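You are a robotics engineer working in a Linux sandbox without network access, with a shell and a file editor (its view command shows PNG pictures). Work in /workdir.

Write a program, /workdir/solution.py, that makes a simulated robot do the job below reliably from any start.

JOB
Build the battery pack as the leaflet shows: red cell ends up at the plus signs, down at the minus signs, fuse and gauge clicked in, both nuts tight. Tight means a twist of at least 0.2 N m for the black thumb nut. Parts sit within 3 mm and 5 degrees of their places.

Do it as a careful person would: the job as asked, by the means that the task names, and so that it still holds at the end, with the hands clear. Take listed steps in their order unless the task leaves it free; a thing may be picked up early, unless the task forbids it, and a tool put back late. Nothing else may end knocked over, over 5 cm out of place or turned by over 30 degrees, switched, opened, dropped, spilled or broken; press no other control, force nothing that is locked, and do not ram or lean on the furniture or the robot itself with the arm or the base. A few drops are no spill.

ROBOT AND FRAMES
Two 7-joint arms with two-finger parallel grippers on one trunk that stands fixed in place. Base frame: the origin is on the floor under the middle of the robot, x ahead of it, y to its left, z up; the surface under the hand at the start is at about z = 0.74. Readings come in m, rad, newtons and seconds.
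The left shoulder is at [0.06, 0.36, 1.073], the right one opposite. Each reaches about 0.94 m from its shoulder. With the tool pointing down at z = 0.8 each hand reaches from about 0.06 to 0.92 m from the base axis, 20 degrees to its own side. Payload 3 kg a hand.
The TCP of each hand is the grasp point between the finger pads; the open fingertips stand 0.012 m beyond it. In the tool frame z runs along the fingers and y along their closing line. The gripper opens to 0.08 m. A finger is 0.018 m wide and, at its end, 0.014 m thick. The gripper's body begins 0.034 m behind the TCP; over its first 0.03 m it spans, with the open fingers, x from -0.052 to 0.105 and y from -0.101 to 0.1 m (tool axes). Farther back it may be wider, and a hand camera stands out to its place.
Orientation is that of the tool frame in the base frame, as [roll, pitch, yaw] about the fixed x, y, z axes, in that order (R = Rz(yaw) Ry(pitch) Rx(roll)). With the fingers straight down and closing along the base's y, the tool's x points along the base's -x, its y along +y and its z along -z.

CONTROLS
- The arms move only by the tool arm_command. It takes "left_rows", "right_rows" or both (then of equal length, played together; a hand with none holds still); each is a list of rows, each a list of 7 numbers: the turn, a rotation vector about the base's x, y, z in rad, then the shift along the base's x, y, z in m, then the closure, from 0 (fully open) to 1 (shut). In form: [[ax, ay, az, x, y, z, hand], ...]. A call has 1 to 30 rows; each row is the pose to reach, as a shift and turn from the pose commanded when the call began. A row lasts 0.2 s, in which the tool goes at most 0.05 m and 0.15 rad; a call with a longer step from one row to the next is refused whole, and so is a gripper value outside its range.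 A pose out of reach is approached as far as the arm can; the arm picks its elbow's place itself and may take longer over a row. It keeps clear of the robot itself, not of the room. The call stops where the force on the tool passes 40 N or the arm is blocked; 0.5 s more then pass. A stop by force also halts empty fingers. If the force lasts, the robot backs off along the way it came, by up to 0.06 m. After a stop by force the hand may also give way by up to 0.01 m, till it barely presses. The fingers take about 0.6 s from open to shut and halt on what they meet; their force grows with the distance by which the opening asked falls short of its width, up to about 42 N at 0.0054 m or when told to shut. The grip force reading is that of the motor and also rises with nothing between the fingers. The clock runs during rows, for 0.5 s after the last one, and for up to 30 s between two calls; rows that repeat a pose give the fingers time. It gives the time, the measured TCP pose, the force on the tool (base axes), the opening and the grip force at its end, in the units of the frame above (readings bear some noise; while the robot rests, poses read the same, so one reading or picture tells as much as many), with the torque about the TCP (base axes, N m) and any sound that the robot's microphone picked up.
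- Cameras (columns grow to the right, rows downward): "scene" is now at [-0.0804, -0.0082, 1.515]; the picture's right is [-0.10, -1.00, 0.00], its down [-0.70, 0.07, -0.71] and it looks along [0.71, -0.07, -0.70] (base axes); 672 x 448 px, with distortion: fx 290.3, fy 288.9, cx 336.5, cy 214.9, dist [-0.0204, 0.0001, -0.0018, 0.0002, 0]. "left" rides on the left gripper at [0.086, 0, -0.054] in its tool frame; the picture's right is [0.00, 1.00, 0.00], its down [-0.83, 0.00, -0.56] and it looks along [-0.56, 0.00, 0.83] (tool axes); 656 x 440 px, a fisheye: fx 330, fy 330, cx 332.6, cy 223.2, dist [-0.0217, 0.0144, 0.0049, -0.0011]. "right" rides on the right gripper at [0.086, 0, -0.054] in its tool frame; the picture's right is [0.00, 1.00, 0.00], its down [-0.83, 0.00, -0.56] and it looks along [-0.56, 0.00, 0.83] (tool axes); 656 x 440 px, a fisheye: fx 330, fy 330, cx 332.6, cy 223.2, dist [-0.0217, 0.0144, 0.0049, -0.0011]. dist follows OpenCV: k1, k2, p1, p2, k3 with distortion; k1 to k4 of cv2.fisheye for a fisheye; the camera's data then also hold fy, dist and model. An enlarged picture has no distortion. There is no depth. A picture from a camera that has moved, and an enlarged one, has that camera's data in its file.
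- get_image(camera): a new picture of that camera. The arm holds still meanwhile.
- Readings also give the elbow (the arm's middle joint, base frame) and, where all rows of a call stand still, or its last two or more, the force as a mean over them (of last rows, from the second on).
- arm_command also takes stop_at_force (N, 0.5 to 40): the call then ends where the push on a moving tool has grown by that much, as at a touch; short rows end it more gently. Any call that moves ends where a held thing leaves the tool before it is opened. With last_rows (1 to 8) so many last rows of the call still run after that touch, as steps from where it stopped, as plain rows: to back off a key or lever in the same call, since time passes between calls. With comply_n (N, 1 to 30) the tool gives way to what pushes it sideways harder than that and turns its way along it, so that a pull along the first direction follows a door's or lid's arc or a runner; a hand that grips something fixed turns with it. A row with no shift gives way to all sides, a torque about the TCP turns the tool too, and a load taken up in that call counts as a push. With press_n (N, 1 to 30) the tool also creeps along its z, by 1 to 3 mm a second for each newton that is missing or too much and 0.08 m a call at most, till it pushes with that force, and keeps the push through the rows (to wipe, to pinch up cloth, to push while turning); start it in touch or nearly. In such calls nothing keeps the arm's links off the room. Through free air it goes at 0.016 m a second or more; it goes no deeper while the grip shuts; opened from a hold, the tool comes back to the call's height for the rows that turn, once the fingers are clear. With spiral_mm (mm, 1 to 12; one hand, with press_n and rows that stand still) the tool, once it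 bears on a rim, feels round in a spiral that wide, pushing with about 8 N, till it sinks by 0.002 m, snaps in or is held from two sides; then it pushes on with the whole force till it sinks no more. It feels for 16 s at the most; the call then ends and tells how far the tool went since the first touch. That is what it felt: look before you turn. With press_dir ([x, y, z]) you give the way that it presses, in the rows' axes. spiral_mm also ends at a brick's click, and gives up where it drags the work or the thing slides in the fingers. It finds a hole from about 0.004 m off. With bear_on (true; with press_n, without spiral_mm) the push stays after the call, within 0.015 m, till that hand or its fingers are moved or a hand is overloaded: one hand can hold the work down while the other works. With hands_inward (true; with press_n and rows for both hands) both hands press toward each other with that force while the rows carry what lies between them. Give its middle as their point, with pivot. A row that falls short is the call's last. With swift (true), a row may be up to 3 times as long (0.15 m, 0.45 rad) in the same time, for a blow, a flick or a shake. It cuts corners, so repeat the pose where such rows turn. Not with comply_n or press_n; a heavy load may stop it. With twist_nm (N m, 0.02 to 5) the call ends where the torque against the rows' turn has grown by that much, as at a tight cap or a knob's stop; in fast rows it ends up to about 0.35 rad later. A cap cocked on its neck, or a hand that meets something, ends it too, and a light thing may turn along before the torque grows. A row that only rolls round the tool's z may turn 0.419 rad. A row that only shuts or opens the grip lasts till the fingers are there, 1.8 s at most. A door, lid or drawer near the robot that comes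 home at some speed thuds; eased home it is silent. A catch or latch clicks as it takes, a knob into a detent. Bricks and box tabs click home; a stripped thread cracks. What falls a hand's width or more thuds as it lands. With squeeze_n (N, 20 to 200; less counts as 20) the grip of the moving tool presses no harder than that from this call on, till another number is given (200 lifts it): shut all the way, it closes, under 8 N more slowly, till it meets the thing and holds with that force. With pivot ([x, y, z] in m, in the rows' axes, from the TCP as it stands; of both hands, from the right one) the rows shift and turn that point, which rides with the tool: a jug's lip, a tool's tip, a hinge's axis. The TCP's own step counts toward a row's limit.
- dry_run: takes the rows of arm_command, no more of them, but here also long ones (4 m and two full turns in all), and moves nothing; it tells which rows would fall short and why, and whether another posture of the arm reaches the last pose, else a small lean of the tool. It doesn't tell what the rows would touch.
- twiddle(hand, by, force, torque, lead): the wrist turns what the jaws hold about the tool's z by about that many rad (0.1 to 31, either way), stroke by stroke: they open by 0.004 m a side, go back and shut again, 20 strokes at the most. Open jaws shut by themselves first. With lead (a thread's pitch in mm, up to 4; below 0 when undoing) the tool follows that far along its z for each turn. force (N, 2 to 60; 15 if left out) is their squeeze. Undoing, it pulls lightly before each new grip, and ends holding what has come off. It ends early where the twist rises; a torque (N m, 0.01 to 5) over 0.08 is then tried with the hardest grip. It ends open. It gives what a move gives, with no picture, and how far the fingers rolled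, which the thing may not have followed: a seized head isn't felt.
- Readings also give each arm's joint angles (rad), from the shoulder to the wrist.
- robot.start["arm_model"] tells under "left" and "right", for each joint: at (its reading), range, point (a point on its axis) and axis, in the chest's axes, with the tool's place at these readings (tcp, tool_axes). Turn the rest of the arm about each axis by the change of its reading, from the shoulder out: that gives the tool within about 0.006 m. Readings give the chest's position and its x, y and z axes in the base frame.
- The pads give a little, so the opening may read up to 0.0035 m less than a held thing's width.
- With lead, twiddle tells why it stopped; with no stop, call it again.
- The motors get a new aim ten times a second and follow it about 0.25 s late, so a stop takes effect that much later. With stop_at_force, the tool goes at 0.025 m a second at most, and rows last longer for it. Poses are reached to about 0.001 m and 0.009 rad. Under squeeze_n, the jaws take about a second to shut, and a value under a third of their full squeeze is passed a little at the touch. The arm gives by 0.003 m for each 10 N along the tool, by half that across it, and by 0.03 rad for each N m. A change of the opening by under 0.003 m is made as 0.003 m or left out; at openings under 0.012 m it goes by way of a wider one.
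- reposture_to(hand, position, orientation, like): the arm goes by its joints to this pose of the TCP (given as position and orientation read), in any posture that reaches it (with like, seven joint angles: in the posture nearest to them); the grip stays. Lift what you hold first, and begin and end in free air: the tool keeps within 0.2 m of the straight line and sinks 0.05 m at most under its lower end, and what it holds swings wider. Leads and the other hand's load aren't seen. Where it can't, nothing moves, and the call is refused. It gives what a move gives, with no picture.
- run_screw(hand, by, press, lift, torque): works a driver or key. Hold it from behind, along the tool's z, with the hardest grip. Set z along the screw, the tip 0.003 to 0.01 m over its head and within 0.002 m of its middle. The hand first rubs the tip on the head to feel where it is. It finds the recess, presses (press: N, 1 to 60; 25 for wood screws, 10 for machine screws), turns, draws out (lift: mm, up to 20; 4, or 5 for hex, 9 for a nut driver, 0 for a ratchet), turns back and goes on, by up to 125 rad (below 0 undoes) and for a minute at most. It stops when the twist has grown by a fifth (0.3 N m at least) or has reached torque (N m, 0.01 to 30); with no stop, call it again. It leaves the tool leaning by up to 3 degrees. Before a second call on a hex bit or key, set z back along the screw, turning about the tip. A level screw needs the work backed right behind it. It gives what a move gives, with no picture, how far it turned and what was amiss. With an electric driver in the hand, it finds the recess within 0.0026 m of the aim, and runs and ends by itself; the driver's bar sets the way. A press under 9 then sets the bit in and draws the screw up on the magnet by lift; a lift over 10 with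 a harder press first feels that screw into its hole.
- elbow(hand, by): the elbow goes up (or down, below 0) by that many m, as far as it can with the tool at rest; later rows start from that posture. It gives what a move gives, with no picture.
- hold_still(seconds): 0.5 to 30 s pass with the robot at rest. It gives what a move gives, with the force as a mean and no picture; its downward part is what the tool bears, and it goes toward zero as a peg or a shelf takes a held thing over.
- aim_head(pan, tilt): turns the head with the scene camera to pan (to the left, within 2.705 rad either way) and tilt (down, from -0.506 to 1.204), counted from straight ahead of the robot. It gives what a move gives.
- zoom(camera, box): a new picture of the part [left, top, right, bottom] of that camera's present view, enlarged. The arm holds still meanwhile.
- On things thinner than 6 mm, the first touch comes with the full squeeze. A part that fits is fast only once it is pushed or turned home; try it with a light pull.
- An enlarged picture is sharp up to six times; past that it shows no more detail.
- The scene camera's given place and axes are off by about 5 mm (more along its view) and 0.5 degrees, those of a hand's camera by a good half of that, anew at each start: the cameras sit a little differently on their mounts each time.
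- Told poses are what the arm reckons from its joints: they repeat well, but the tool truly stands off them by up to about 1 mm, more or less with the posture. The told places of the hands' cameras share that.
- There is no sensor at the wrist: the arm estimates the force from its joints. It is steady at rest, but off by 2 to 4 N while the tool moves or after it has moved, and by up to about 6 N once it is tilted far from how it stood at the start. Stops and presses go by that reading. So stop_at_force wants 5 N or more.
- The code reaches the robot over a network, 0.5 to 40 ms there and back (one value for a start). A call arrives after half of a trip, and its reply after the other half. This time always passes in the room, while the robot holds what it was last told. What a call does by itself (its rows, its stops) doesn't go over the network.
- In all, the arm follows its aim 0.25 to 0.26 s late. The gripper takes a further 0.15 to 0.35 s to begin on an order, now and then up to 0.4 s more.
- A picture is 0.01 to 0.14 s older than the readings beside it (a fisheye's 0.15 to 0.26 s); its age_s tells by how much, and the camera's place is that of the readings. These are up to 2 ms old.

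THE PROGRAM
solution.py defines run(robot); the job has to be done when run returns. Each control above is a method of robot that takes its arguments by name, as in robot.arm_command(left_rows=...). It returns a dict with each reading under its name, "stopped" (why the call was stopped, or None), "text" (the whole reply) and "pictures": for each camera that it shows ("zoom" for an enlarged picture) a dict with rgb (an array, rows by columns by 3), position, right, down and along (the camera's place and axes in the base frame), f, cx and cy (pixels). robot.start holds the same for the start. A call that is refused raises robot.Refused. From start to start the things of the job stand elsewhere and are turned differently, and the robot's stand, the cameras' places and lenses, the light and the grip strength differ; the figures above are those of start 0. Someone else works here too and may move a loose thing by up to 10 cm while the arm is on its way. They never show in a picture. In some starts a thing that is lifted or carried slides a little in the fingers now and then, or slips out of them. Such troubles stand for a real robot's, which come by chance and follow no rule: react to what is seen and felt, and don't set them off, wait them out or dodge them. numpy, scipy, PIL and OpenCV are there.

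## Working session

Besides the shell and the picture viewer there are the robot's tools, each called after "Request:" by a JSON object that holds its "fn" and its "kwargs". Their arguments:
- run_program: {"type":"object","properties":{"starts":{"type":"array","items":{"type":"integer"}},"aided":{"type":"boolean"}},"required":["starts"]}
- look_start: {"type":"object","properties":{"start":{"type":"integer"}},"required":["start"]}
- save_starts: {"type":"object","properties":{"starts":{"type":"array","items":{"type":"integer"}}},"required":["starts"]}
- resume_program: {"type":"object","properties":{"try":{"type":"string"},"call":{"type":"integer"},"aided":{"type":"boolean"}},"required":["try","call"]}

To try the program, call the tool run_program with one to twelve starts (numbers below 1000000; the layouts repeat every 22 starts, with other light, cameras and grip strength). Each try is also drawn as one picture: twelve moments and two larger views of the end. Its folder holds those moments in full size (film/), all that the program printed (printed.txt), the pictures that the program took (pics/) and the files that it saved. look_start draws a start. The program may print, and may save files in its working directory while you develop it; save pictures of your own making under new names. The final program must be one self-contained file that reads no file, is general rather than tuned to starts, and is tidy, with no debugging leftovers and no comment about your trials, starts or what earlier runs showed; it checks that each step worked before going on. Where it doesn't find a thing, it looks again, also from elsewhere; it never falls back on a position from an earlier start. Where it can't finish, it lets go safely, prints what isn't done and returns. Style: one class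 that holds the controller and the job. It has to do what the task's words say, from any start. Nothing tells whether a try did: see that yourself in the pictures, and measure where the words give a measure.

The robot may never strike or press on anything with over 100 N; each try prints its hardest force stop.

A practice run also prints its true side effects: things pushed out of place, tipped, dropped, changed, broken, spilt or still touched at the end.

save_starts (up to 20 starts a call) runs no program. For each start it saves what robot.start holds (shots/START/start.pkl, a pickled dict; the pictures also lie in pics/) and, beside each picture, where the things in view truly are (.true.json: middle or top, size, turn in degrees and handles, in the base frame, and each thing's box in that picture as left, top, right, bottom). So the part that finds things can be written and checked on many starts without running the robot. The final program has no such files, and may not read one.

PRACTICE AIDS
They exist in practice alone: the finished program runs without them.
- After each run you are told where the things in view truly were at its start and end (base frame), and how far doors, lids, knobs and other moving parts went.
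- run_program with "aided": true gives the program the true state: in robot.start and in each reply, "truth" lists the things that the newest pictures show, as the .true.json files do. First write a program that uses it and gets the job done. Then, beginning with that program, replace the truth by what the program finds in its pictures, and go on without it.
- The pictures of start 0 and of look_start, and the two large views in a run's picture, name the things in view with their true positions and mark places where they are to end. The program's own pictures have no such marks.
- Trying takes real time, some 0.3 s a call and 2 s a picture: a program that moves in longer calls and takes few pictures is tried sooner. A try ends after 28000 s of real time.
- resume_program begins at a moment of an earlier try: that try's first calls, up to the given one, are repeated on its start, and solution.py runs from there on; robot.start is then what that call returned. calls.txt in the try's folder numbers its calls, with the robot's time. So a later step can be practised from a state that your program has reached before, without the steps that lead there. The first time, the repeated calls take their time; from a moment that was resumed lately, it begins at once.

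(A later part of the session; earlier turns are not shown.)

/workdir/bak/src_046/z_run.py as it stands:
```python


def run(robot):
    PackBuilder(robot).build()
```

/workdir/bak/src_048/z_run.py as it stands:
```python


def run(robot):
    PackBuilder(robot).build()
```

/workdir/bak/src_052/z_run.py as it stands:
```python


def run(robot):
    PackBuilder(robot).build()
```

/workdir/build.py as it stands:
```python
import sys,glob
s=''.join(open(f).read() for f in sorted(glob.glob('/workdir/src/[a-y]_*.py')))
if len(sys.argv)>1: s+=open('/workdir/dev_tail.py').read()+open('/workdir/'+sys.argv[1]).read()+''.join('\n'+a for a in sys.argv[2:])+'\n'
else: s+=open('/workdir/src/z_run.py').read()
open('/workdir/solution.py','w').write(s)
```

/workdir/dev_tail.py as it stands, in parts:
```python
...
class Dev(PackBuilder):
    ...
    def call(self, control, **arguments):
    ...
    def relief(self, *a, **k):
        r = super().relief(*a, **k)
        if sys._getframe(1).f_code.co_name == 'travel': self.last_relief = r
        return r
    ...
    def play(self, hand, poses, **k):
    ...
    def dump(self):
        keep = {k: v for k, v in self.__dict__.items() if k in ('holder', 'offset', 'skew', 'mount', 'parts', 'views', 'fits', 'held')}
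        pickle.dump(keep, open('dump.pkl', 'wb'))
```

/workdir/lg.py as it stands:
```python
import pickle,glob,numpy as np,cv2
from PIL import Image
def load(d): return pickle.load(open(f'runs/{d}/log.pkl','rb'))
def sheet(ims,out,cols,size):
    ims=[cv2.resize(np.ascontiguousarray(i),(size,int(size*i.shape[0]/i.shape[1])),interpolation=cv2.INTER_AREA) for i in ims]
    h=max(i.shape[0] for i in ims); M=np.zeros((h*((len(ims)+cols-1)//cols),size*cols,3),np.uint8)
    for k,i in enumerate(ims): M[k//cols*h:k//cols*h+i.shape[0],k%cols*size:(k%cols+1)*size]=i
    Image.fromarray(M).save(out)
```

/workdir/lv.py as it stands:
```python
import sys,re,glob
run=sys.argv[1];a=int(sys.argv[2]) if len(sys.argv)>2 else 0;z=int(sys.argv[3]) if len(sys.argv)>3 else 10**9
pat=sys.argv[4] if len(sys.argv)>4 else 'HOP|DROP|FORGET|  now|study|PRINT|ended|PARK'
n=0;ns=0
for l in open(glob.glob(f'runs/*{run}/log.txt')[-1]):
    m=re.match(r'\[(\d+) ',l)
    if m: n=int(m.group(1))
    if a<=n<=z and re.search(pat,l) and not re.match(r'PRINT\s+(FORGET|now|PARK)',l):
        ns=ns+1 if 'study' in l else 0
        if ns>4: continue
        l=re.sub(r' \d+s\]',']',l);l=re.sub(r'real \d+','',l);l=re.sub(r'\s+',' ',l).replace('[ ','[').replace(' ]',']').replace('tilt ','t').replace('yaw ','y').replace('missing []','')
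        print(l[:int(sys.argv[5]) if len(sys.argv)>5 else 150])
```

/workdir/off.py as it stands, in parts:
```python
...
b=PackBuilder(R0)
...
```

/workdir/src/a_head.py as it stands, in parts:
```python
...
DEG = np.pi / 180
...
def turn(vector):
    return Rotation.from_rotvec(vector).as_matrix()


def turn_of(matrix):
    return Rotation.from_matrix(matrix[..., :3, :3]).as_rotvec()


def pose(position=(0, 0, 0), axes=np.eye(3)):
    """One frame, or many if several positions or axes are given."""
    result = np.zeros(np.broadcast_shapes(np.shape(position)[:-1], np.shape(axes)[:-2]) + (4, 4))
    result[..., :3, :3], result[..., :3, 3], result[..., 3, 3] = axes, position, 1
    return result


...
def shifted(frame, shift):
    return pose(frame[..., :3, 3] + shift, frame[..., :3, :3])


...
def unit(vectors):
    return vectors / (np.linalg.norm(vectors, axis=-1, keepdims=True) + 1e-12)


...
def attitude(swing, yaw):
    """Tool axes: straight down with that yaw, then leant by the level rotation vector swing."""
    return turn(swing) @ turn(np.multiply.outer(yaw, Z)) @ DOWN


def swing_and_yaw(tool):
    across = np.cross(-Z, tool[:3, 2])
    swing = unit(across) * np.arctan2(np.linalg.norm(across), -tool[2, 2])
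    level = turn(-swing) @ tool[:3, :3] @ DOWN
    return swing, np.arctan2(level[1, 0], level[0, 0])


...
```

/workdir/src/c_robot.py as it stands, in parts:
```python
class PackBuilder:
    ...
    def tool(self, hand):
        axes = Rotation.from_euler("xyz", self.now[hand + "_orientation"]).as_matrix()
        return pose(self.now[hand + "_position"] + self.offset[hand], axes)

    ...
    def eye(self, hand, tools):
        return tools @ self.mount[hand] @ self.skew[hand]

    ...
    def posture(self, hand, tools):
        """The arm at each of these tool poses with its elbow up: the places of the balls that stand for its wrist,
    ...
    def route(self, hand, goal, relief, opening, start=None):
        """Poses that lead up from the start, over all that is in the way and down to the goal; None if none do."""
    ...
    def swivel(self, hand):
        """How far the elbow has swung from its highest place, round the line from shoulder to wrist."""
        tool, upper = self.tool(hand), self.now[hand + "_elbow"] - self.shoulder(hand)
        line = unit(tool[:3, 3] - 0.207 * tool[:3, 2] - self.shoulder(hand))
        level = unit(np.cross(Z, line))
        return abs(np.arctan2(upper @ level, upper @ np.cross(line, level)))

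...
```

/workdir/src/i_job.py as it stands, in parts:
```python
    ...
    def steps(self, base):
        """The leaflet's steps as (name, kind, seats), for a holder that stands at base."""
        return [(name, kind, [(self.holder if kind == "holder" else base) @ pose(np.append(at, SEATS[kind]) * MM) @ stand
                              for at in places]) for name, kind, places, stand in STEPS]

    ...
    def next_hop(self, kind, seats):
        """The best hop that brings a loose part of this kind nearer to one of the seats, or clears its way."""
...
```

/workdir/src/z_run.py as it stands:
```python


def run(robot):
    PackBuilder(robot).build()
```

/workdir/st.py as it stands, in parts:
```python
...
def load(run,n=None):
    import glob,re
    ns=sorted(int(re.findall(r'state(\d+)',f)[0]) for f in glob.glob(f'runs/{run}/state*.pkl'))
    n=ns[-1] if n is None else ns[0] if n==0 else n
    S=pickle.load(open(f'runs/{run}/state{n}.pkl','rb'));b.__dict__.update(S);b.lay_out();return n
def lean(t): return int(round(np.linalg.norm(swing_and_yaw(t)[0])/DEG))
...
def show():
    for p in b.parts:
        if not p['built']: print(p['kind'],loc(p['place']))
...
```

```bash
cd /workdir && cat > x1.py <<'E'
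exec(open('st.py').read())
load('052_start12',309)
show()
print('aim',b.aim['right'][:3,3],swing_and_yaw(b.aim['right']))
_,kind,seats=b.steps(b.holder)[6]
hop=b.next_hop(kind,seats)
T=shifted(hop['take'],.035*Z);print(T.round(3),[np.degrees(x) for x in swing_and_yaw(T)])
rel=b.relief()
P=np.array(b.route('right',T,rel,.08))
balls,spare,bend,roll,twist=b.posture('right',P)
for p,ba,s,be,r,t in zip(P,balls,spare,bend,roll,twist): print((p[:3,3]*1e3).round(),lean(p),round(np.degrees(swing_and_yaw(p)[1])),'wrist',(ba[0]*1e3).round(),'min y',(ba[:,1].min()*1e3).round(),round(s,3),round(be,2),round(r),round(t))
E
python x1.py; grep -n "WALL" src/*; sed -n 1,80p src/e_survey.py
```

```text
hood [319.8  98.4   0. ] tilt 0.0 yaw -161.1
nut [302.3 -54.1   0. ] tilt 0.0 yaw 114.4
nut [477.2  15.3  -7.9] tilt 0.0 yaw 102.0
fuse [161.6  34.1   2.7] tilt 90.0 yaw -145.2
gauge [245.4   0.4   6.5] tilt 90.0 yaw -62.1
aim [ 0.42 -0.42  1.03] (array([-0., -0.,  0.]), np.float64(-8.384528341180213e-05))
[[ 0.68  0.57  0.46  0.71]
 [ 0.47 -0.82  0.32 -0.16]
 [ 0.56  0.   -0.83  0.8 ]
 [ 0.    0.    0.    1.  ]] [array([ 19.4 , -27.92,   0.  ]), np.float64(-145.1998459650332)]
[ 409. -410. 1024.] 1 7 wrist [ 318. -398. 1229.] min y -398.0 0.415 0.81 1 29
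[ 397. -400. 1017.] 2 14 wrist [ 303. -392. 1221.] min y -392.0 0.433 0.79 2 22
[ 386. -391. 1011.] 3 21 wrist [ 288. -386. 1213.] min y -386.0 0.45 0.78 2 16
[ 374. -382. 1004.] 5 29 wrist [ 273. -380. 1205.] min y -380.0 0.467 0.77 3 9
[ 363. -374.  998.] 6 36 wrist [ 259. -375. 1197.] min y -375.0 0.485 0.76 4 3
[ 351. -366.  991.] 7 43 wrist [ 244. -371. 1189.] min y -371.0 0.502 0.75 5 4
[ 340. -359.  985.] 8 50 wrist [ 229. -367. 1181.] min y -367.0 0.519 0.74 5 10
[ 339. -352.  978.] 9 57 wrist [ 225. -363. 1172.] min y -363.0 0.527 0.71 6 17
[ 349. -344.  972.] 10 64 wrist [ 232. -359. 1164.] min y -361.0 0.525 0.66 7 23
[ 359. -337.  966.] 11 72 wrist [ 238. -354. 1155.] min y -358.0 0.523 0.6 8 30
[ 368. -330.  959.] 12 79 wrist [ 245. -350. 1146.] min y -355.0 0.52 0.54 9 37
[ 378. -322.  953.] 14 86 wrist [ 252. -344. 1137.] min y -352.0 0.516 0.47 10 44
[ 388. -315.  946.] 15 93 wrist [ 259. -339. 1129.] min y -348.0 0.512 0.41 12 51
[ 398. -307.  940.] 16 100 wrist [ 266. -333. 1120.] min y -343.0 0.506 0.34 14 59
[ 408. -300.  933.] 17 107 wrist [ 273. -326. 1111.] min y -337.0 0.5 0.28 16 67
[ 418. -292.  927.] 18 115 wrist [ 280. -319. 1103.] min y -331.0 0.493 0.22 18 75
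[ 428. -284.  920.] 19 122 wrist [ 287. -311. 1094.] min y -323.0 0.486 0.16 21 84
[ 438. -277.  914.] 20 129 wrist [ 295. -302. 1086.] min y -315.0 0.477 0.1 25 93
[ 448. -269.  908.] 22 136 wrist [ 303. -292. 1078.] min y -306.0 0.467 0.05 29 103
[ 458. -261.  901.] 23 143 wrist [ 339. -237. 1090.] min y -237.0 0.414 0.04 51 151
[ 468. -253.  895.] 24 150 wrist [ 359. -372. 1052.] min y -372.0 0.419 -0.0 58 47
[ 478. -245.  888.] 25 158 wrist [ 357. -359. 1040.] min y -360.0 0.42 -0.06 48 61
[ 498. -236.  882.] 26 165 wrist [ 372. -349. 1030.] min y -350.0 0.404 -0.1 43 72
[ 529. -226.  875.] 27 172 wrist [ 401. -340. 1020.] min y -342.0 0.374 -0.11 42 79
[ 560. -215.  869.] 28 179 wrist [ 431. -332. 1011.] min y -335.0 0.342 -0.12 42 84
[ 591. -204.  862.] 29 -174 wrist [ 462. -324. 1001.] min y -328.0 0.309 -0.11 43 90
[ 622. -192.  856.] 31 -167 wrist [ 494. -317.  992.] min y -322.0 0.276 -0.1 45 94
[ 653. -181.  849.] 32 -160 wrist [ 528. -311.  983.] min y -316.0 0.24 -0.07 48 97
[ 684. -169.  843.] 33 -152 wrist [ 564. -305.  975.] min y -311.0 0.203 -0.04 53 99
[ 715. -157.  837.] 34 -145 wrist [ 565. -155. 1004.] min y -162.0 0.17 0.0 60 140
[ 715. -157.  837.] 34 -145 wrist [ 565. -155. 1004.] min y -162.0 0.17 0.0 60 140
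[ 715. -157.  798.] 34 -145 wrist [ 587. -291.  925.] min y -298.0 0.167 -0.08 48 110
src/b_shapes.py:14:WALL = 0.65      # the hands stay within so many m to the right of the holder, as the table ends at a wall
src/c_robot.py:282:        limit = -1 if self.holder is None else round(self.holder[1, 3] - WALL + 0.15, 1)
src/e_survey.py:14:        self.ground[:, :max(0, int((self.holder[1, 3] - WALL - self.CORNER[1]) / MM))] = 2
    # ------------------------------------------------------------ finding the kit

    def spot(self, x, y, z=0.0):
        """A frame at this place, given in mm in the holder's frame."""
        return self.holder @ pose(np.multiply((x, y, z), MM))

    def lay_out(self):
        """Sets the things that stay in place by the holder's place, and maps their heights."""
        self.scenery = [(self.models["rails"], self.holder), (self.models["stand"], self.spot(*FUSE_STAND))]
        self.scenery += [(self.models["foam"], self.spot(*at)) for at in FOAMS]
        self.floor = np.full(self.CELLS, self.holder[2, 3] - 8 * MM, np.float32)
        self.raise_relief(self.floor, self.models["mat"], self.holder)
        self.ground = self.floor.copy()
        self.ground[:, :max(0, int((self.holder[1, 3] - WALL - self.CORNER[1]) / MM))] = 2
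        for model, place in self.scenery + [self.leaflet]:
            self.raise_relief(self.ground, model, place)

    def the(self, kind):
        for part in self.parts:
            if part["kind"] == kind:
                return part
        raise RuntimeError(f"the {kind} is lost")

    def item(self, part):
        return self.models[part["kind"]], part["place"]

    def find_holder(self):
        self.ground = np.full(self.CELLS, MAT_TOP + 0.12, np.float32)
        model = self.models["holder"]
        for hand, x, y in (("right", 0.75, -0.05), ("left", 0.75, 0.15), ("right", 0.75, -0.3), ("right", 0.55, 0)):
            self.travel(hand, pose((x - 0.19, y, 1.05), DOWN), 0.08)
            view = self.snap(hand, np.array([x, y, MAT_TOP]), 0.3)
            grid = np.mgrid[x - 0.18:x + 0.18:0.003, y - 0.24:y + 0.24:0.003, MAT_TOP:1].reshape(3, -1).T
            scores, places = self.search(model, pose(), view, grid, [-90], 2 * MM)
            place, share = self.fit(model, places[scores.argmax()], [view], spread=(8, 8, 5, 0.5, 0.5, 5), reach=6)
            if share > 0.55:
                self.holder, self.parts = place, [dict(kind="holder", place=place, built=True, failed=[])]
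                self.leaflet = (shape([(np.vstack([oblong(600, 200, 0, (0, 250)), oblong(600, 150, 320, (0, 275))]),
                                        ANY, None)], spacing=50), shifted(place, -8 * MM * Z))
                return self.lay_out()
        raise RuntimeError("the holder was not found")

    def calibrate(self, hand):
        """Finds how the hand's camera truly sits, from pictures of the holder all round.

        The right arm's readings fix the holder's place; the left arm's are made to agree with them there."""
        model, centre, seen = self.models["holder"], pose(0.05 * Z), []
        for sight in [(1, 0, -0.8), (0.3, 1, -1), (0, 0, -1), (0.3, -1, -1)][::-self.SIDES[hand]]:
            view = self.look_from(hand, self.spot(0, 0, 45)[:3, 3], 0.1, 0.24, sight)
            if view:
                place, _ = self.fit(model, self.holder, [view], spread=(8, 8, 8, 1, 1, 2), reach=6)
                place, share = self.fit(model, place, [view], spread=(4, 4, 4, 1, 1, 1), reach=4)
                if share > 0.6:
                    seen.append((view["told"], inverse(view["pose"]) @ place @ centre))
        if len(seen) < 2:
            raise RuntimeError(f"the {hand} camera does not show the holder")
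        square = shifted(spun(-90), (*self.holder[:2, 3], MAT_TOP))

        def misses(values):
            back, skew = inverse(nudged(square, values[:6]) @ centre), nudged(pose(), values[6:])
            errors = [back @ told @ skew @ found for told, found in seen]
            return np.concatenate([np.append(error[:3, 3] / (0.3 * MM), turn_of(error) / (0.1 * DEG)) for error in errors]
                                  + [values / spreads((10, 10, 0.5, 0.05, 0.05, 0.1, 2.5, 2.5, 2.5, 0.3, 0.3, 0.3))])

        values = least_squares(misses, np.zeros(12), loss="soft_l1", f_scale=2, x_scale=MM).x
        place, self.skew[hand] = nudged(square, values[:6]), nudged(pose(), values[6:])
        if hand == "right":
            self.holder = self.the("holder")["place"] = place
            self.lay_out()
        self.offset[hand] = (self.holder - place)[:3, 3]
        self.aim[hand] = shifted(self.aim[hand], self.offset[hand])

    def find_leaflet(self, views):
        """Finds the card that stands behind the mat, so that the hands can keep off it."""
        model, best = self.models["leaflet"], 0.5
        spots = carry(self.holder, np.mgrid[-150:150:4, 140:260:4, -6:-5].reshape(3, -1).T * MM)
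        for view in views:
            scores, places = self.search(model, spun(-90), view, spots, np.arange(-14, 15, 2), 3 * MM)
            place, share = self.fit(model, places[scores.argmax()], views, spread=(8, 8, 1, 1, 1, 3), reach=6)
            if share > best:
```

```bash
cd /workdir && grep -v "fit \|PRINT" runs/052_start16/log.txt | tail -22 | cut -c1-230; grep -n "no way" runs/04[0-9]*/log.txt runs/05*/log.txt | cut -c1-120; python lv.py 052_start11 425 460 | cut -c1-200
```

```text
[299 475s]   lower  short 0.07 xy [ 0.3 -0.4] F [0.7 0.8 2.2]
[300 477s]   lower  short 0.57 xy [ 0.1 -0.2] F [0.2 1.5 3. ]
[301 478s]   jaws 0.00 -> 29.20
[305 482s]   grip board v 305 best 0.81 n 1 moved [ 0.2  0.  -0.3] [-0.9  0.4  0. ]
[307 488s]   lower  short 0.42 xy [-0.  -0.4] F [ 0.4 -0.5  4.9]
[308 490s]   jaws 38.00 -> 38.20
[310 491s]   locate v 310 0.80 [ 1.1 -0.5 80.8] tilt 0.1 yaw -0.2 off 1.27
[310 491s]   ended [ 1.1 -0.5 80.8] tilt 0.1 yaw -0.2 built
[310 491s] STATE 310 
[310 491s] HOP fuse right stage rough cost 12.34 lean 30 30 from [175.1  -8.3   2.7] tilt 90.0 yaw 73.0 real 800
[317 502s]   elbow right 52.48 [-0.8 -1.3  1.   3.   1.1  1.3 -1.9] tool moved 0.58
[319 505s]   elbow right 28.63 [-0.6 -0.8  0.8  3.   1.   0.8 -2.3] tool moved 0.29
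[321 508s]   elbow right 8.81 [-0.2 -0.4  0.5  3.   0.9  0.3 -2.7] tool moved 0.73
[324 514s]   elbow right 8.94 [ 2.6 -0.3 -2.4  2.7  0.2 -0.2 -3.2] tool moved 0.13
[326 520s]   elbow right 21.13 [ 2.8 -0.6 -2.8  2.1 -1.2 -0.  -2.5] tool moved 1.53
[328 523s]   elbow right 23.28 [ 2.9 -0.7 -2.8  2.  -1.5 -0.1 -2.2] tool moved 1.79
[332 527s]   lower  short -0.49 xy [ 0.3 -0.1] F [-0.7  1.7  1.4]
[333 529s]   lower STOP short 2.41 xy [-0.  -0.2] F [-0.7  3.3  1.1]
[335 531s]   jaws 0.00 -> 23.00
[336 533s] PARK
[338 536s] PARK
[339 538s] STATE 339 end
runs/040_start26/log.txt:182:PRINT Stopped: there is no way to fit the link plates. Not done: link plates, board, fuse, 
runs/040_start31/log.txt:513:PRINT Stopped: there is no way to fit the cells with the red end down. Not done: cells with
runs/041_start44/log.txt:305:PRINT FAIL there is no way to fit the fuse
runs/041_start44/log.txt:451:PRINT FAIL there is no way to fit the hood
runs/041_start45/log.txt:278:PRINT no way for the right hand
runs/041_start45/log.txt:282:PRINT no way for the right hand
runs/041_start45/log.txt:286:PRINT no way for the right hand
runs/041_start45/log.txt:428:PRINT FAIL there is no way to fit the fuse
runs/041_start45/log.txt:1014:PRINT FAIL there is no way to fit the gauge
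runs/041_start48/log.txt:781:PRINT FAIL there is no way to fit the link plates
runs/041_start48/log.txt:1189:PRINT FAIL there is no way to fit the fuse
runs/041_start49/log.txt:416:PRINT FAIL there is no way to fit the fuse
runs/041_start50/log.txt:174:PRINT FAIL there is no way to fit the link plates
runs/041_start50/log.txt:324:PRINT FAIL there is no way to fit the fuse
runs/041_start50/log.txt:660:PRINT FAIL there is no way to fit the hood
runs/041_start50/log.txt:1498:PRINT FAIL there is no way to fit the thumb nuts
runs/041_start51/log.txt:196:PRINT FAIL there is no way to fit the cells with the red end up
runs/041_start51/log.txt:2277:PRINT FAIL there is no way to fit the gauge
runs/041_start54/log.txt:289:PRINT no way for the left hand
runs/041_start54/log.txt:293:PRINT no way for the left hand
runs/041_start54/log.txt:486:PRINT no way for the right hand
runs/046_start70/log.txt:503:PRINT Stopped: there is no way to fit the thumb nuts. Not done: thumb nuts.
runs/046_start76/log.txt:265:PRINT no way for the left hand
runs/052_start11/log.txt:274:PRINT no way for the right hand
runs/052_start11/log.txt:278:PRINT no way for the right hand
runs/052_start16/log.txt:167:PRINT no way for the right hand
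runs/052_start16/log.txt:170:PRINT Stopped: no way for the right hand. Not done: fuse, gauge, hood, thumb nuts.
runs/052_start16/log.txt:173:PRINT The right hand could not be cleared: no way for the right hand.
[425] ended [-24.5 0.1 71.1] t0.1 y-179.3 built 
[425] HOP board left goal cost 0.16 lean 14 14 from [241.3 -107. 8.] t0.1 y20.2 
[441] ended [0.1 0. 80.6] t0.1 y0.2 built 
[441] HOP fuse right stage cost 15.83 lean 46 46 from [170.8 111.2 2.7] t90.0 y54.0 
PRINT no way for the right hand 
[444] ended [170.8 111.2 2.7] t90.0 y54.0 
[444] HOP fuse right stage cost 17.83 lean 46 46 from [170.8 111.2 2.7] t90.0 y54.0 
PRINT no way for the right hand 
[444] ended [170.8 111.2 2.7] t90.0 y54.0 
[444] HOP fuse right stage rough cost 12.55 lean 30 30 from [170.8 111.2 2.7] t90.0 y54.0 
```

```bash
cd /workdir && cat > w1.py <<'E'
def run(robot):
    b = Dev(robot, '/workdir/runs/052_start12/state309.pkl')
    h = 'right'; data = []
    def rec(tag, aim): data.append((tag, aim, np.array(b.now[h + '_joint angles']), np.array(b.now[h + '_elbow']), b.tool(h)))
    def home():
        H = b.home(h); b.call('reposture_to', hand=h, position=list(H[:3, 3]), orientation=[np.pi, 0, np.pi], like=[0, -0.5, 0, 2.7, 0, 1, 0]); b.aim[h] = b.tool(h)
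    goals = [((.71, -.16, .93), (19.4, -27.9), 215), ((.62, -.2, .93), (-20, -25), 120), ((.75, 0.05, .95), (0, 30), -60), ((.6, -.35, .93), (-30, 0), 30), ((.65, -.2, .93), (0, -45), 190), ((.7, -.2, .93), (30, -30), 90)]
    for n, (p, sw, yaw) in enumerate(goals):
        home(); rec((n, 'start'), b.aim[h]); s = b.aim[h]
        share = np.linspace(0, 1, 33)[1:]
        path = pose(s[:3, 3] + np.outer(share, np.array(p) - s[:3, 3]), attitude(np.outer(share, np.append(sw, 0)) * DEG, share * yaw * DEG))
        for k in range(0, 32, 2):
            r = b.play(h, path[k:k + 2]); rec((n, k), path[k:k + 2])
            if r or b.now[h + '_elbow'][1] < -0.58: print(n, k, r); break
        print(n, np.array(b.now[h + '_joint angles']), b.swivel(h) / DEG, (b.tool(h) - path[-1])[:3, 3] * 1e3)
        for k in range(k, -1, -4): b.play(h, path[max(0, k - 3):k + 1][::-1]); rec((n, -k - 1), path[max(0, k - 3):k + 1][::-1])
    r = b.call('dry_run', right_rows=[[0, 0, 0, 0.05, 0, 0, 0]]); print(r['text'][:600], list(r))
    pickle.dump(data, open('ik.pkl', 'wb'))
E
python build.py w1.py; python - <<'E'
import pickle,numpy as np
S=pickle.load(open('/workdir/runs/052_start12/state309.pkl','rb'))
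for h in ('left','right'):
  M=S['arm_model'][h]
  for k,v in M.items(): print(h,k,v)
E
```

```text
left at [0.14224, 0.09582, 0.07959, 1.86576, -0.00803, 1.18054, 0.22497]
left range [[-2.86234, 2.86234], [-1.72788, 1.72788], [-2.86234, 2.86234], [0.10472, 3.03687], [-2.86234, 2.86234], [-0.57596, 3.12414], [-3.64774, 2.07694]]
left point [[0.06, 0.36, 0.0], [0.06, 0.36, 0.0], [0.0899, 0.3557, 0.3145], [0.1701, 0.3376, 0.3067], [0.547, 0.2523, 0.2368], [0.547, 0.2523, 0.2368], [0.6328, 0.2327, 0.1298]]
left axis [[0.0, 0.0, -1.0], [0.1417, 0.9899, 0.0], [-0.0948, 0.0136, -0.9954], [0.2195, 0.9756, -0.0076], [-0.9015, 0.2058, 0.3806], [0.2225, 0.9749, -0.0002], [0.0002, 0.0001, 1.0]]
left slides [False, False, False, False, False, False, False]
left tcp [0.6328, 0.2327, 0.0298]
left tool_axes [[-1.0, -0.0006, 0.0002], [-0.0006, 1.0, -0.0001], [-0.0002, -0.0001, -1.0]]
right at [0.08011, -0.09372, 0.08849, 2.08916, 0.00942, 1.14598, 0.16476]
right range [[-2.86234, 2.86234], [-1.72788, 1.72788], [-2.86234, 2.86234], [0.10472, 3.03687], [-2.86234, 2.86234], [-0.57596, 3.12414], [-3.64774, 2.07694]]
right point [[0.06, -0.36, 0.0], [0.06, -0.36, 0.0], [0.0305, -0.3624, 0.3146], [0.1115, -0.3486, 0.3223], [0.49, -0.285, 0.2392], [0.49, -0.285, 0.2392], [0.5769, -0.2706, 0.1322]]
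right axis [[0.0, 0.0, 1.0], [-0.08, 0.9968, 0.0], [-0.0933, -0.0075, 0.9956], [-0.1673, 0.9859, -0.0083], [0.8988, 0.1491, -0.4122], [-0.1635, 0.9865, 0.0003], [-0.0001, 0.0002, -1.0]]
right slides [False, False, False, False, False, False, False]
right tcp [0.5768, -0.2706, 0.0322]
right tool_axes [[-1.0, 0.0005, 0.0001], [0.0005, 1.0, 0.0002], [-0.0001, 0.0002, -1.0]]
```

Request:
{"fn": "resume_program", "kwargs": {"try": "052_start12", "call": 309}}

```text
start 12: the program ran to its end; ended at 631 s after 151 calls; force stops 0; side effects: none; picture: runs/053_start12/film.png
truly, at the start (base frame, m): pack cell middle [0.511, 0.357, 0.78], turned -113.0 degrees; pack cell middle [0.55, 0.281, 0.78], turned -90.0 degrees; pack cell middle [0.55, 0.227, 0.78], turned -90.0 degrees; pack cell middle [0.587, 0.136, 0.78], turned 131.0 degrees; pack cell middle [0.612, 0.335, 0.78], turned -90.0 degrees; pack cell middle [0.612, 0.281, 0.78], turned -90.0 degrees; pack cell middle [0.612, 0.227, 0.78], turned -90.0 degrees; pack cell middle [0.612, 0.173, 0.78], turned -90.0 degrees; cell frame middle [0.686, 0.262, 0.758], turned 103.0 degrees; link plate middle [0.543, 0.075, 0.753], turned -99.0 degrees; link plate middle [0.553, -0.056, 0.753], turned -123.0 degrees; protection board middle [0.555, -0.235, 0.763], turned -90.0 degrees; pack hood middle [0.773, -0.32, 0.764], turned 109.0 degrees; pack fuse middle [0.711, -0.16, 0.751], turned 125.0 degrees; gauge module middle [0.674, -0.242, 0.754], turned -152.0 degrees; black thumb nut middle [0.621, -0.303, 0.756], turned -69.0 degrees
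truly, at the end (base frame, m): pack cell middle [0.663, -0.011, 0.786], turned -143.0 degrees; pack cell middle [0.663, -0.036, 0.786], turned -59.0 degrees; pack cell middle [0.663, 0.012, 0.786], turned -105.0 degrees; pack cell middle [0.687, -0.011, 0.786], turned 119.0 degrees; pack cell middle [0.687, -0.036, 0.786], turned -121.0 degrees; pack cell middle [0.663, 0.036, 0.786], turned 165.0 degrees; pack cell middle [0.687, 0.036, 0.786], turned -135.0 degrees; pack cell middle [0.687, 0.012, 0.786], turned -105.0 degrees; cell frame middle [0.675, 0.0, 0.818], turned 90.0 degrees; link plate middle [0.675, -0.024, 0.824], turned 180.0 degrees; link plate middle [0.676, 0.024, 0.824], turned -90.0 degrees; protection board middle [0.675, 0.0, 0.836], turned -90.0 degrees; pack hood middle [0.773, -0.32, 0.764], turned 109.0 degrees; pack fuse middle [0.711, -0.16, 0.751], turned 125.0 degrees; gauge module middle [0.674, -0.242, 0.754], turned -152.0 degrees; black thumb nut middle [0.621, -0.303, 0.756], turned -69.0 degrees
[326] 0 [-0.2  0.5  0.5  2.1  0.1  0.1 -3.7] 11.12293628757612 [-0.1 -1.2  0.4]
[351] 1 [ 0.2  0.2  0.1  2.2 -1.   0.6 -1. ] 5.0319065221534816 [-0.2  0.7 -0.4]
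[376] 2 [0.2 0.4 0.2 1.7 0.  1.3 1. ] 4.3868627123172965 [-128.5 -182.6   31.2]
[401] 3 [ 0.   0.2  0.1  2.2 -0.7  1.   0.1] 3.232323342328248 [0.7 0.1 0.7]
[426] 4 [ 0.4  0.3 -0.2  2.1 -2.1  0.1 -1.1] 2.4159180417167683 [ 0.3  0.7 -0.6]
[451] 5 [ 0.3  0.4 -0.   2.   1.4  0.4 -2.6] 7.553335924626885 [0.3 0.5 0.7]
[460] every row is in reach ['stopped', 'text', 'every row is in reach', 'pictures']
```

```bash
cd /workdir && cat > ik.py <<'E'
exec(open('st.py').read())
AM=pickle.load(open('runs/052_start12/state309.pkl','rb'))['arm_model']
class Arm:
    def __init__(s,h):
        M=AM[h];s.h=h;s.p=np.array(M['point'])+[0,0,1.0728];s.a=unit(np.array(M['axis']));s.q0=np.array(M['at']);s.R=np.array(M['range'])
        s.T0=pose(np.array(M['tcp'])+[0,0,1.0728],np.array(M['tool_axes']).T)
    def fk(s,q):
        T=np.eye(4);P=[];A=[];Rs=turn(s.a*(q-s.q0)[:,None])
        for p,a,R in zip(s.p,s.a,Rs):
            P.append(T[:3,:3]@p+T[:3,3]);A.append(T[:3,:3]@a);M=np.eye(4);M[:3,:3]=R;M[:3,3]=p-R@p;T=T@M
        return T@s.T0,np.array(P),np.array(A)
    def ik(s,q,goal,lam=.02,wr=1,W=np.ones(7),rest=None,k=0,n=30):
        for i in range(n):
            T,P,A=s.fk(q);e=np.append(goal[:3,3]-T[:3,3],wr*turn_of(goal[:3,:3]@T[:3,:3].T))
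            if np.linalg.norm(e)<1e-4 and i: break
            J=np.vstack([np.cross(A,T[:3,3]-P).T,wr*A.T])*W
            Ji=J.T@np.linalg.inv(J@J.T+lam**2*np.eye(6));dq=W*(Ji@e)
            if k: dq+=k*(np.eye(7)-np.linalg.pinv(J)@J)@(rest-q)
            q=np.clip(q+dq*min(1,.2/abs(dq).max()),*s.R.T)
        return q
E
cat > x2.py <<'E'
exec(open('ik.py').read())
np.set_printoptions(precision=2,suppress=True,linewidth=200)
D=pickle.load(open('runs/053_start12/ik.pkl','rb'));A=Arm('right')
for tag,aim,q,el,T in D:
    if tag[1]=='start': e=q.copy();print(tag,q,(A.fk(q)[0]-T)[:3,3]*1e3);continue
    for g in aim: e=A.ik(e,g)
    if tag[1]%4==2 or tag[1]==-3 or tag[1]==-15: print(tag,q,'  err',e-q)
E
python x2.py
```

```text
(0, 'start') [-0.06 -0.52 -0.1   2.7  -0.07  0.96 -0.11] [ 0.1  -0.41 -0.32]
(0, 2) [ 0.08 -0.42 -0.17  2.66 -0.04  0.84 -0.52]   err [ 0.   -0.   -0.    0.    0.   -0.01 -0.  ]
(0, 6) [ 0.23 -0.32 -0.24  2.63  0.01  0.71 -0.96]   err [ 0.  0. -0. -0. -0. -0.  0.]
(0, 10) [ 0.36 -0.2  -0.31  2.57  0.1   0.58 -1.44]   err [ 0.01 -0.   -0.01  0.   -0.   -0.    0.01]
(0, 14) [ 0.47 -0.08 -0.35  2.5   0.25  0.47 -1.97]   err [ 0.02 -0.   -0.01  0.   -0.   -0.01  0.01]
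(0, 18) [ 0.51  0.05 -0.32  2.41  0.45  0.37 -2.54]   err [ 0.03  0.   -0.03 -0.    0.01  0.   -0.01]
(0, 22) [ 0.46  0.18 -0.21  2.29  0.62  0.3  -3.11]   err [ 0.04  0.   -0.04 -0.    0.04  0.01 -0.03]
(0, 26) [ 0.28  0.3   0.03  2.18  0.69  0.21 -3.63]   err [ 0.02  0.   -0.02 -0.    0.03  0.   -0.02]
(0, 30) [-0.15  0.48  0.47  2.1   0.12  0.06 -3.66]   err [-0.02  0.01  0.01 -0.   -0.02  0.    0.01]
(0, -15) [-0.39 -0.22  0.46  2.56  0.36  0.62 -1.62]   err [ 0.21  0.02 -0.21  0.01 -0.07 -0.02  0.06]
(0, -3) [-0.66 -0.56  0.51  2.68  0.33  0.98 -0.53]   err [ 0.18  0.04 -0.17  0.01 -0.11 -0.03  0.09]
(1, 'start') [-0.05 -0.52 -0.11  2.7  -0.07  0.96 -0.11] [ 0.38  0.04 -0.01]
(1, 2) [ 0.02 -0.46 -0.09  2.69 -0.11  0.85 -0.26]   err [-0.   -0.   -0.    0.   -0.   -0.    0.01]
(1, 6) [ 0.08 -0.38 -0.07  2.68 -0.17  0.74 -0.39]   err [ 0.  0. -0.  0. -0. -0. -0.]
(1, 10) [ 0.11 -0.28 -0.03  2.65 -0.26  0.64 -0.51]   err [ 0.   -0.   -0.01 -0.    0.    0.   -0.  ]
(1, 14) [ 0.14 -0.18  0.01  2.6  -0.38  0.57 -0.6 ]   err [ 0. -0. -0.  0. -0. -0. -0.]
(1, 18) [ 0.15 -0.08  0.04  2.52 -0.54  0.54 -0.67]   err [ 0.   -0.   -0.01  0.    0.01 -0.01 -0.01]
(1, 22) [ 0.17  0.02  0.07  2.44 -0.71  0.53 -0.74]   err [ 0.   -0.   -0.01  0.    0.01 -0.   -0.01]
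(1, 26) [ 0.2   0.13  0.09  2.33 -0.85  0.56 -0.83]   err [ 0.   -0.01 -0.01  0.01  0.   -0.01 -0.01]
(1, 30) [ 0.24  0.24  0.11  2.22 -0.98  0.61 -0.95]   err [ 0.   -0.   -0.01  0.   -0.   -0.01 -0.  ]
(1, -15) [ 0.11 -0.28 -0.02  2.64 -0.25  0.65 -0.51]   err [ 0.   -0.   -0.    0.   -0.   -0.01 -0.  ]
(1, -3) [-0.04 -0.51 -0.1   2.7  -0.07  0.94 -0.15]   err [ 0. -0. -0. -0. -0. -0.  0.]
(2, 'start') [-0.06 -0.52 -0.1   2.7  -0.07  0.96 -0.11] [ 0.2   0.35 -0.3 ]
(2, 2) [-0.01 -0.34  0.01  2.56  0.01  0.99  0.12]   err [-0.   -0.    0.    0.   -0.01 -0.    0.01]
(2, 6) [ 0.03 -0.16  0.09  2.39  0.04  1.04  0.36]   err [-0.  0.  0. -0. -0. -0.  0.]
(2, 10) [0.07 0.04 0.15 2.18 0.04 1.11 0.59]   err [-0.01  0.    0.01 -0.   -0.    0.   -0.  ]
(2, 14) [0.13 0.24 0.18 1.93 0.04 1.22 0.82]   err [-0.01  0.    0.01 -0.   -0.    0.01 -0.  ]
(2, 18) [0.19 0.44 0.18 1.66 0.04 1.34 1.  ]   err [ 0.    0.03  0.01 -0.05 -0.01  0.03  0.03]
(2, 22) [0.19 0.44 0.18 1.66 0.04 1.34 1.  ]   err [ 0.09  0.32  0.   -0.48 -0.    0.23  0.22]
(2, 26) [0.19 0.44 0.18 1.66 0.04 1.34 1.  ]   err [ 0.19  0.78  0.04 -1.28 -0.04  0.61  0.43]
(2, 30) [0.19 0.44 0.18 1.66 0.04 1.34 1.  ]   err [ 0.21  0.82  0.09 -1.28 -0.04  0.62  0.61]
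(2, -15) [0.08 0.04 0.15 2.18 0.04 1.11 0.6 ]   err [ 0.29  1.69 -0.06 -2.08 -0.45  1.93 -0.28]
(2, -3) [-0.04 -0.48 -0.07  2.67 -0.04  0.96 -0.05]   err [ 0.33  2.21  0.16 -2.57 -1.27  2.05 -0.99]
(3, 'start') [-0.06 -0.52 -0.1   2.7  -0.07  0.96 -0.11] [ 0.5  -0.38  0.27]
(3, 2) [-0.05 -0.43 -0.07  2.66 -0.12  0.91 -0.1 ]   err [ 0.    0.    0.    0.   -0.    0.    0.01]
(3, 6) [-0.04 -0.34 -0.02  2.62 -0.18  0.87 -0.08]   err [-0.   -0.    0.    0.   -0.   -0.01  0.01]
(3, 10) [-0.04 -0.24  0.02  2.56 -0.26  0.83 -0.04]   err [-0. -0.  0.  0. -0. -0.  0.]
(3, 14) [-0.04 -0.15  0.05  2.5  -0.35  0.83 -0.01]   err [-0. -0.  0.  0. -0. -0.  0.]
(3, 18) [-0.03 -0.06  0.08  2.43 -0.44  0.83  0.04]   err [-0.  0.  0.  0. -0.  0.  0.]
(3, 22) [-0.01  0.04  0.1   2.34 -0.53  0.87  0.06]   err [-0.01 -0.    0.    0.01 -0.   -0.01  0.  ]
(3, 26) [ 0.01  0.14  0.11  2.26 -0.61  0.9   0.08]   err [-0.01 -0.    0.01  0.   -0.    0.    0.01]
(3, 30) [ 0.04  0.24  0.11  2.16 -0.68  0.96  0.09]   err [-0.01 -0.    0.01  0.01 -0.01 -0.01  0.  ]
(3, -15) [-0.04 -0.24  0.02  2.56 -0.26  0.83 -0.04]   err [-0.01 -0.    0.01  0.    0.   -0.    0.  ]
(3, -3) [-0.06 -0.5  -0.09  2.69 -0.07  0.95 -0.12]   err [-0.01 -0.    0.01  0.    0.    0.    0.  ]
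(4, 'start') [-0.06 -0.52 -0.1   2.7  -0.06  0.96 -0.11] [-0.09 -0.11 -0.27]
(4, 2) [ 0.05 -0.47 -0.14  2.72 -0.08  0.79 -0.44]   err [ 0. -0.  0. -0.  0.  0.  0.]
(4, 6) [ 0.16 -0.39 -0.18  2.72 -0.12  0.62 -0.77]   err [-0.   -0.    0.    0.   -0.   -0.    0.01]
(4, 10) [ 0.25 -0.3  -0.22  2.72 -0.18  0.43 -1.06]   err [ 0.    0.   -0.   -0.    0.01  0.    0.  ]
(4, 14) [ 0.3  -0.18 -0.23  2.68 -0.29  0.26 -1.32]   err [ 0.01 -0.   -0.01  0.    0.01 -0.   -0.01]
(4, 18) [ 0.29 -0.06 -0.2   2.62 -0.53  0.1  -1.47]   err [ 0.01 -0.   -0.01  0.    0.01 -0.   -0.01]
(4, 22) [ 0.28  0.09 -0.22  2.47 -1.13  0.02 -1.3 ]   err [-0.   -0.   -0.   -0.   -0.01 -0.    0.01]
(4, 26) [ 0.35  0.22 -0.26  2.25 -1.76  0.02 -1.03]   err [ 0.   -0.   -0.01  0.01  0.02  0.   -0.02]
(4, 30) [ 0.38  0.32 -0.2   2.1  -2.09  0.1  -1.05]   err [ 0.01 -0.   -0.01  0.    0.01 -0.   -0.  ]
(4, -15) [ 0.23 -0.3  -0.2   2.72 -0.17  0.43 -1.07]   err [ 0.01 -0.   -0.01 -0.   -0.    0.01  0.  ]
(4, -3) [-0.05 -0.51 -0.1   2.7  -0.06  0.92 -0.21]   err [ 0.01 -0.   -0.01 -0.   -0.    0.    0.  ]
(5, 'start') [-0.05 -0.53 -0.11  2.7  -0.07  0.96 -0.11] [0.44 0.01 0.59]
(5, 2) [ 0.05 -0.43 -0.15  2.67  0.01  0.84 -0.3 ]   err [ 0. -0. -0.  0.  0. -0.  0.]
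(5, 6) [ 0.15 -0.33 -0.2   2.64  0.11  0.7  -0.52]   err [ 0. -0. -0. -0. -0. -0.  0.]
(5, 10) [ 0.26 -0.22 -0.25  2.59  0.25  0.58 -0.78]   err [ 0.01 -0.   -0.01  0.    0.   -0.01 -0.  ]
(5, 14) [ 0.36 -0.1  -0.28  2.52  0.48  0.47 -1.11]   err [ 0.01 -0.   -0.01  0.   -0.01 -0.    0.01]
(5, 18) [ 0.41  0.03 -0.27  2.43  0.75  0.41 -1.49]   err [ 0.02  0.   -0.02 -0.    0.01  0.   -0.01]
(5, 22) [ 0.39  0.15 -0.2   2.31  1.02  0.38 -1.89]   err [ 0.03  0.   -0.03 -0.    0.01  0.01 -0.01]
(5, 26) [ 0.35  0.27 -0.12  2.17  1.25  0.37 -2.25]   err [ 0.03  0.   -0.03 -0.    0.02  0.   -0.02]
(5, 30) [ 0.31  0.39 -0.05  2.03  1.45  0.36 -2.62]   err [ 0.04  0.   -0.04  0.    0.02  0.01 -0.01]
(5, -15) [ 0.3  -0.22 -0.29  2.59  0.24  0.58 -0.76]   err [ 0.    0.   -0.   -0.    0.01 -0.   -0.01]
(5, -3) [ 0.01 -0.51 -0.15  2.69 -0.07  0.94 -0.14]   err [ 0.    0.01 -0.   -0.   -0.01 -0.    0.  ]
```

```bash
cd /workdir && python - <<'E'
import pickle
S=pickle.load(open('shots/0/start.pkl','rb'));print([k for k in S]); print(S['chest position'],S['chest axes'])
E
grep -n "route(\|follow(\|retire(\|wound\|swivel\|most_roll" src/* dev_tail.py; sed -n 1,40p off.py
```

```text
['stopped', 'text', 'time', 'left_position', 'left_orientation', 'left_ft_force', 'left_ft_torque', 'left_width', 'left_grip_force', 'left_joint angles', 'left_elbow', 'right_position', 'right_orientation', 'right_ft_force', 'right_ft_torque', 'right_width', 'right_grip_force', 'right_joint angles', 'right_elbow', 'chest position', 'chest axes', 'head pan, tilt', 'pictures', 'arm_model']
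[0.0003, 0.0001, 1.0728] [[1.0, 0.0004, 0.0], [-0.0004, 1.0, 0.0], [0.0, 0.0, 1.0]]
src/c_robot.py:171:    def strain(self, hand, tools, relief, margin=6 * MM, most_roll=70):
src/c_robot.py:178:        able = (spare > margin) & (room > margin) & (bend > -0.48) & (roll < most_roll) & (twist < 152)
src/c_robot.py:235:    def route(self, hand, goal, relief, opening, start=None):
src/c_robot.py:249:        for most_roll, (pull, righting) in product((70, 90), (
src/c_robot.py:261:                    and np.isfinite(self.strain(hand, path[2:-2], relief, 2 * MM, most_roll)).all():
src/c_robot.py:285:    def swivel(self, hand):
src/c_robot.py:292:    def wound(self, hand):
src/c_robot.py:296:    def retire(self, hand):
src/c_robot.py:300:        if self.wound(hand) > 0.7:
src/c_robot.py:305:    def follow(self, hand, poses):
src/c_robot.py:313:            if self.wound(hand) > 0.45 or self.swivel(hand) > 28 * DEG:
src/c_robot.py:322:            self.retire(self.OTHER[hand])
src/c_robot.py:323:            if self.wound(hand) > 1.15:
src/c_robot.py:324:                self.retire(hand)
src/c_robot.py:327:        poses = self.route(hand, goal, relief, widest)
src/c_robot.py:329:            legs = [self.route(hand, self.home(hand), relief, widest),
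src/c_robot.py:330:                    self.route(hand, goal, relief, widest, self.home(hand))]
src/c_robot.py:336:        self.follow(hand, poses)
src/h_plug.py:37:            poses = self.route(other, tool, relief, 0.08)
src/h_plug.py:40:                self.follow(other, poses)
src/i_job.py:171:            self.retire(self.OTHER[hand])
src/i_job.py:218:                self.retire(hand)
dev_tail.py:39:        if control in ('elbow', 'reposture_to'): h = arguments['hand']; self.say('  ' + control, h, self.swivel(h) / DEG, np.array(self.now[h + '_joint angles']), 'tool moved', np.linalg.norm((self.tool(h) - self.aim[h])[:3, 3]) * 1e3)
import pickle,json,glob,time,sys
from PIL import Image
from lg import sheet
exec(''.join(open(f).read() for f in sorted(glob.glob('/workdir/src/[a-y]_*.py'))))
np.set_printoptions(precision=2,suppress=True,linewidth=170)
class R0: start=pickle.load(open('/workdir/shots/0/start.pkl','rb'))
b=PackBuilder(R0)
def loadrun(d):
    d=glob.glob('/workdir/runs/*'+d)[0] if not d.startswith('/') else d
    D=pickle.load(open(d+'/dump.pkl','rb'));D['dir']=d
    D['pics']=[(f[:-4]+'png',json.load(open(f))) for f in sorted(glob.glob(d+'/pics/*_zoom.json'))]
    return D
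def getview(D,v):
    if isinstance(v,int): v=min(D['views'],key=lambda w:abs(w['number']-v))
    f=min(D['pics'],key=lambda p:np.linalg.norm(p[1]['position']-v['told'][:3,3])*1e3+abs(p[1]['f']-v['f'])+abs(p[1]['cx']-v['centre'][0])+abs(p[1]['cy']-v['centre'][1])+100*abs(p[1].get('age_s',0)-v.get('age',0)))[0]
    rgb=np.array(Image.open(f).convert('RGB'))
    fingers=[(b.finger,v['tool']@side@pose(Y*v['width']/2)) for side in spun([0,180])]
    return dict(v,rgb=rgb,log=np.log(rgb.astype(np.float32)+12),screens=fingers+[(b.palm,v['tool'])])
def overlay(view,items,s=1,crop=True,text=''):
    im=cv2.resize((255*(view['rgb']/255.)**.75).astype(np.uint8),None,fx=s,fy=s,interpolation=cv2.INTER_CUBIC);U=[]
    for m,p,*o in items:
        l=b.outline(b.models[m] if isinstance(m,str) else m,p,view,*o)
        if len(l['point'])==0: continue
        b.seek_edges(view,l,2.5);U.append(l['pixel'])
        for u,f in zip(l['pixel'],l['found']):
            cv2.circle(im,tuple(np.round(((u+.5)*s-.5)*16).astype(int)),14,(0,255,0) if abs(f).min()<1.2 else (255,0,255),-1,cv2.LINE_AA,4)
    if crop and U:
        U=np.vstack(U)*s;c=(U.min(0)+U.max(0))/2;h=(U.max(0)-U.min(0)).max()/2+25
        im=cv2.getRectSubPix(im,(int(2*h),int(2*h)),tuple(map(float,c)))
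    if text: cv2.putText(im,text,(4,int(im.shape[0]*.06)),0,im.shape[0]/600,(255,255,0),1+im.shape[0]//500)
    return im
def show(p): return f"{p[:3,3]*1e3} {turn_of(p)/DEG}"

def recal(D):
    """redo the calibration offline; returns the survey views"""
    b.holder=D['holder'];b.skew={h:pose() for h in b.SIDES};b.leaflet=(b.models['foam'],pose());out=[]
    for hand in('right','left'):
        it=iter([v for v in D['views'][1:] if v['hand']==hand and 'tag' not in v][:4])
        def lf(*a):
            v=getview(D,next(it));v['pose']=v['told'];return v
```

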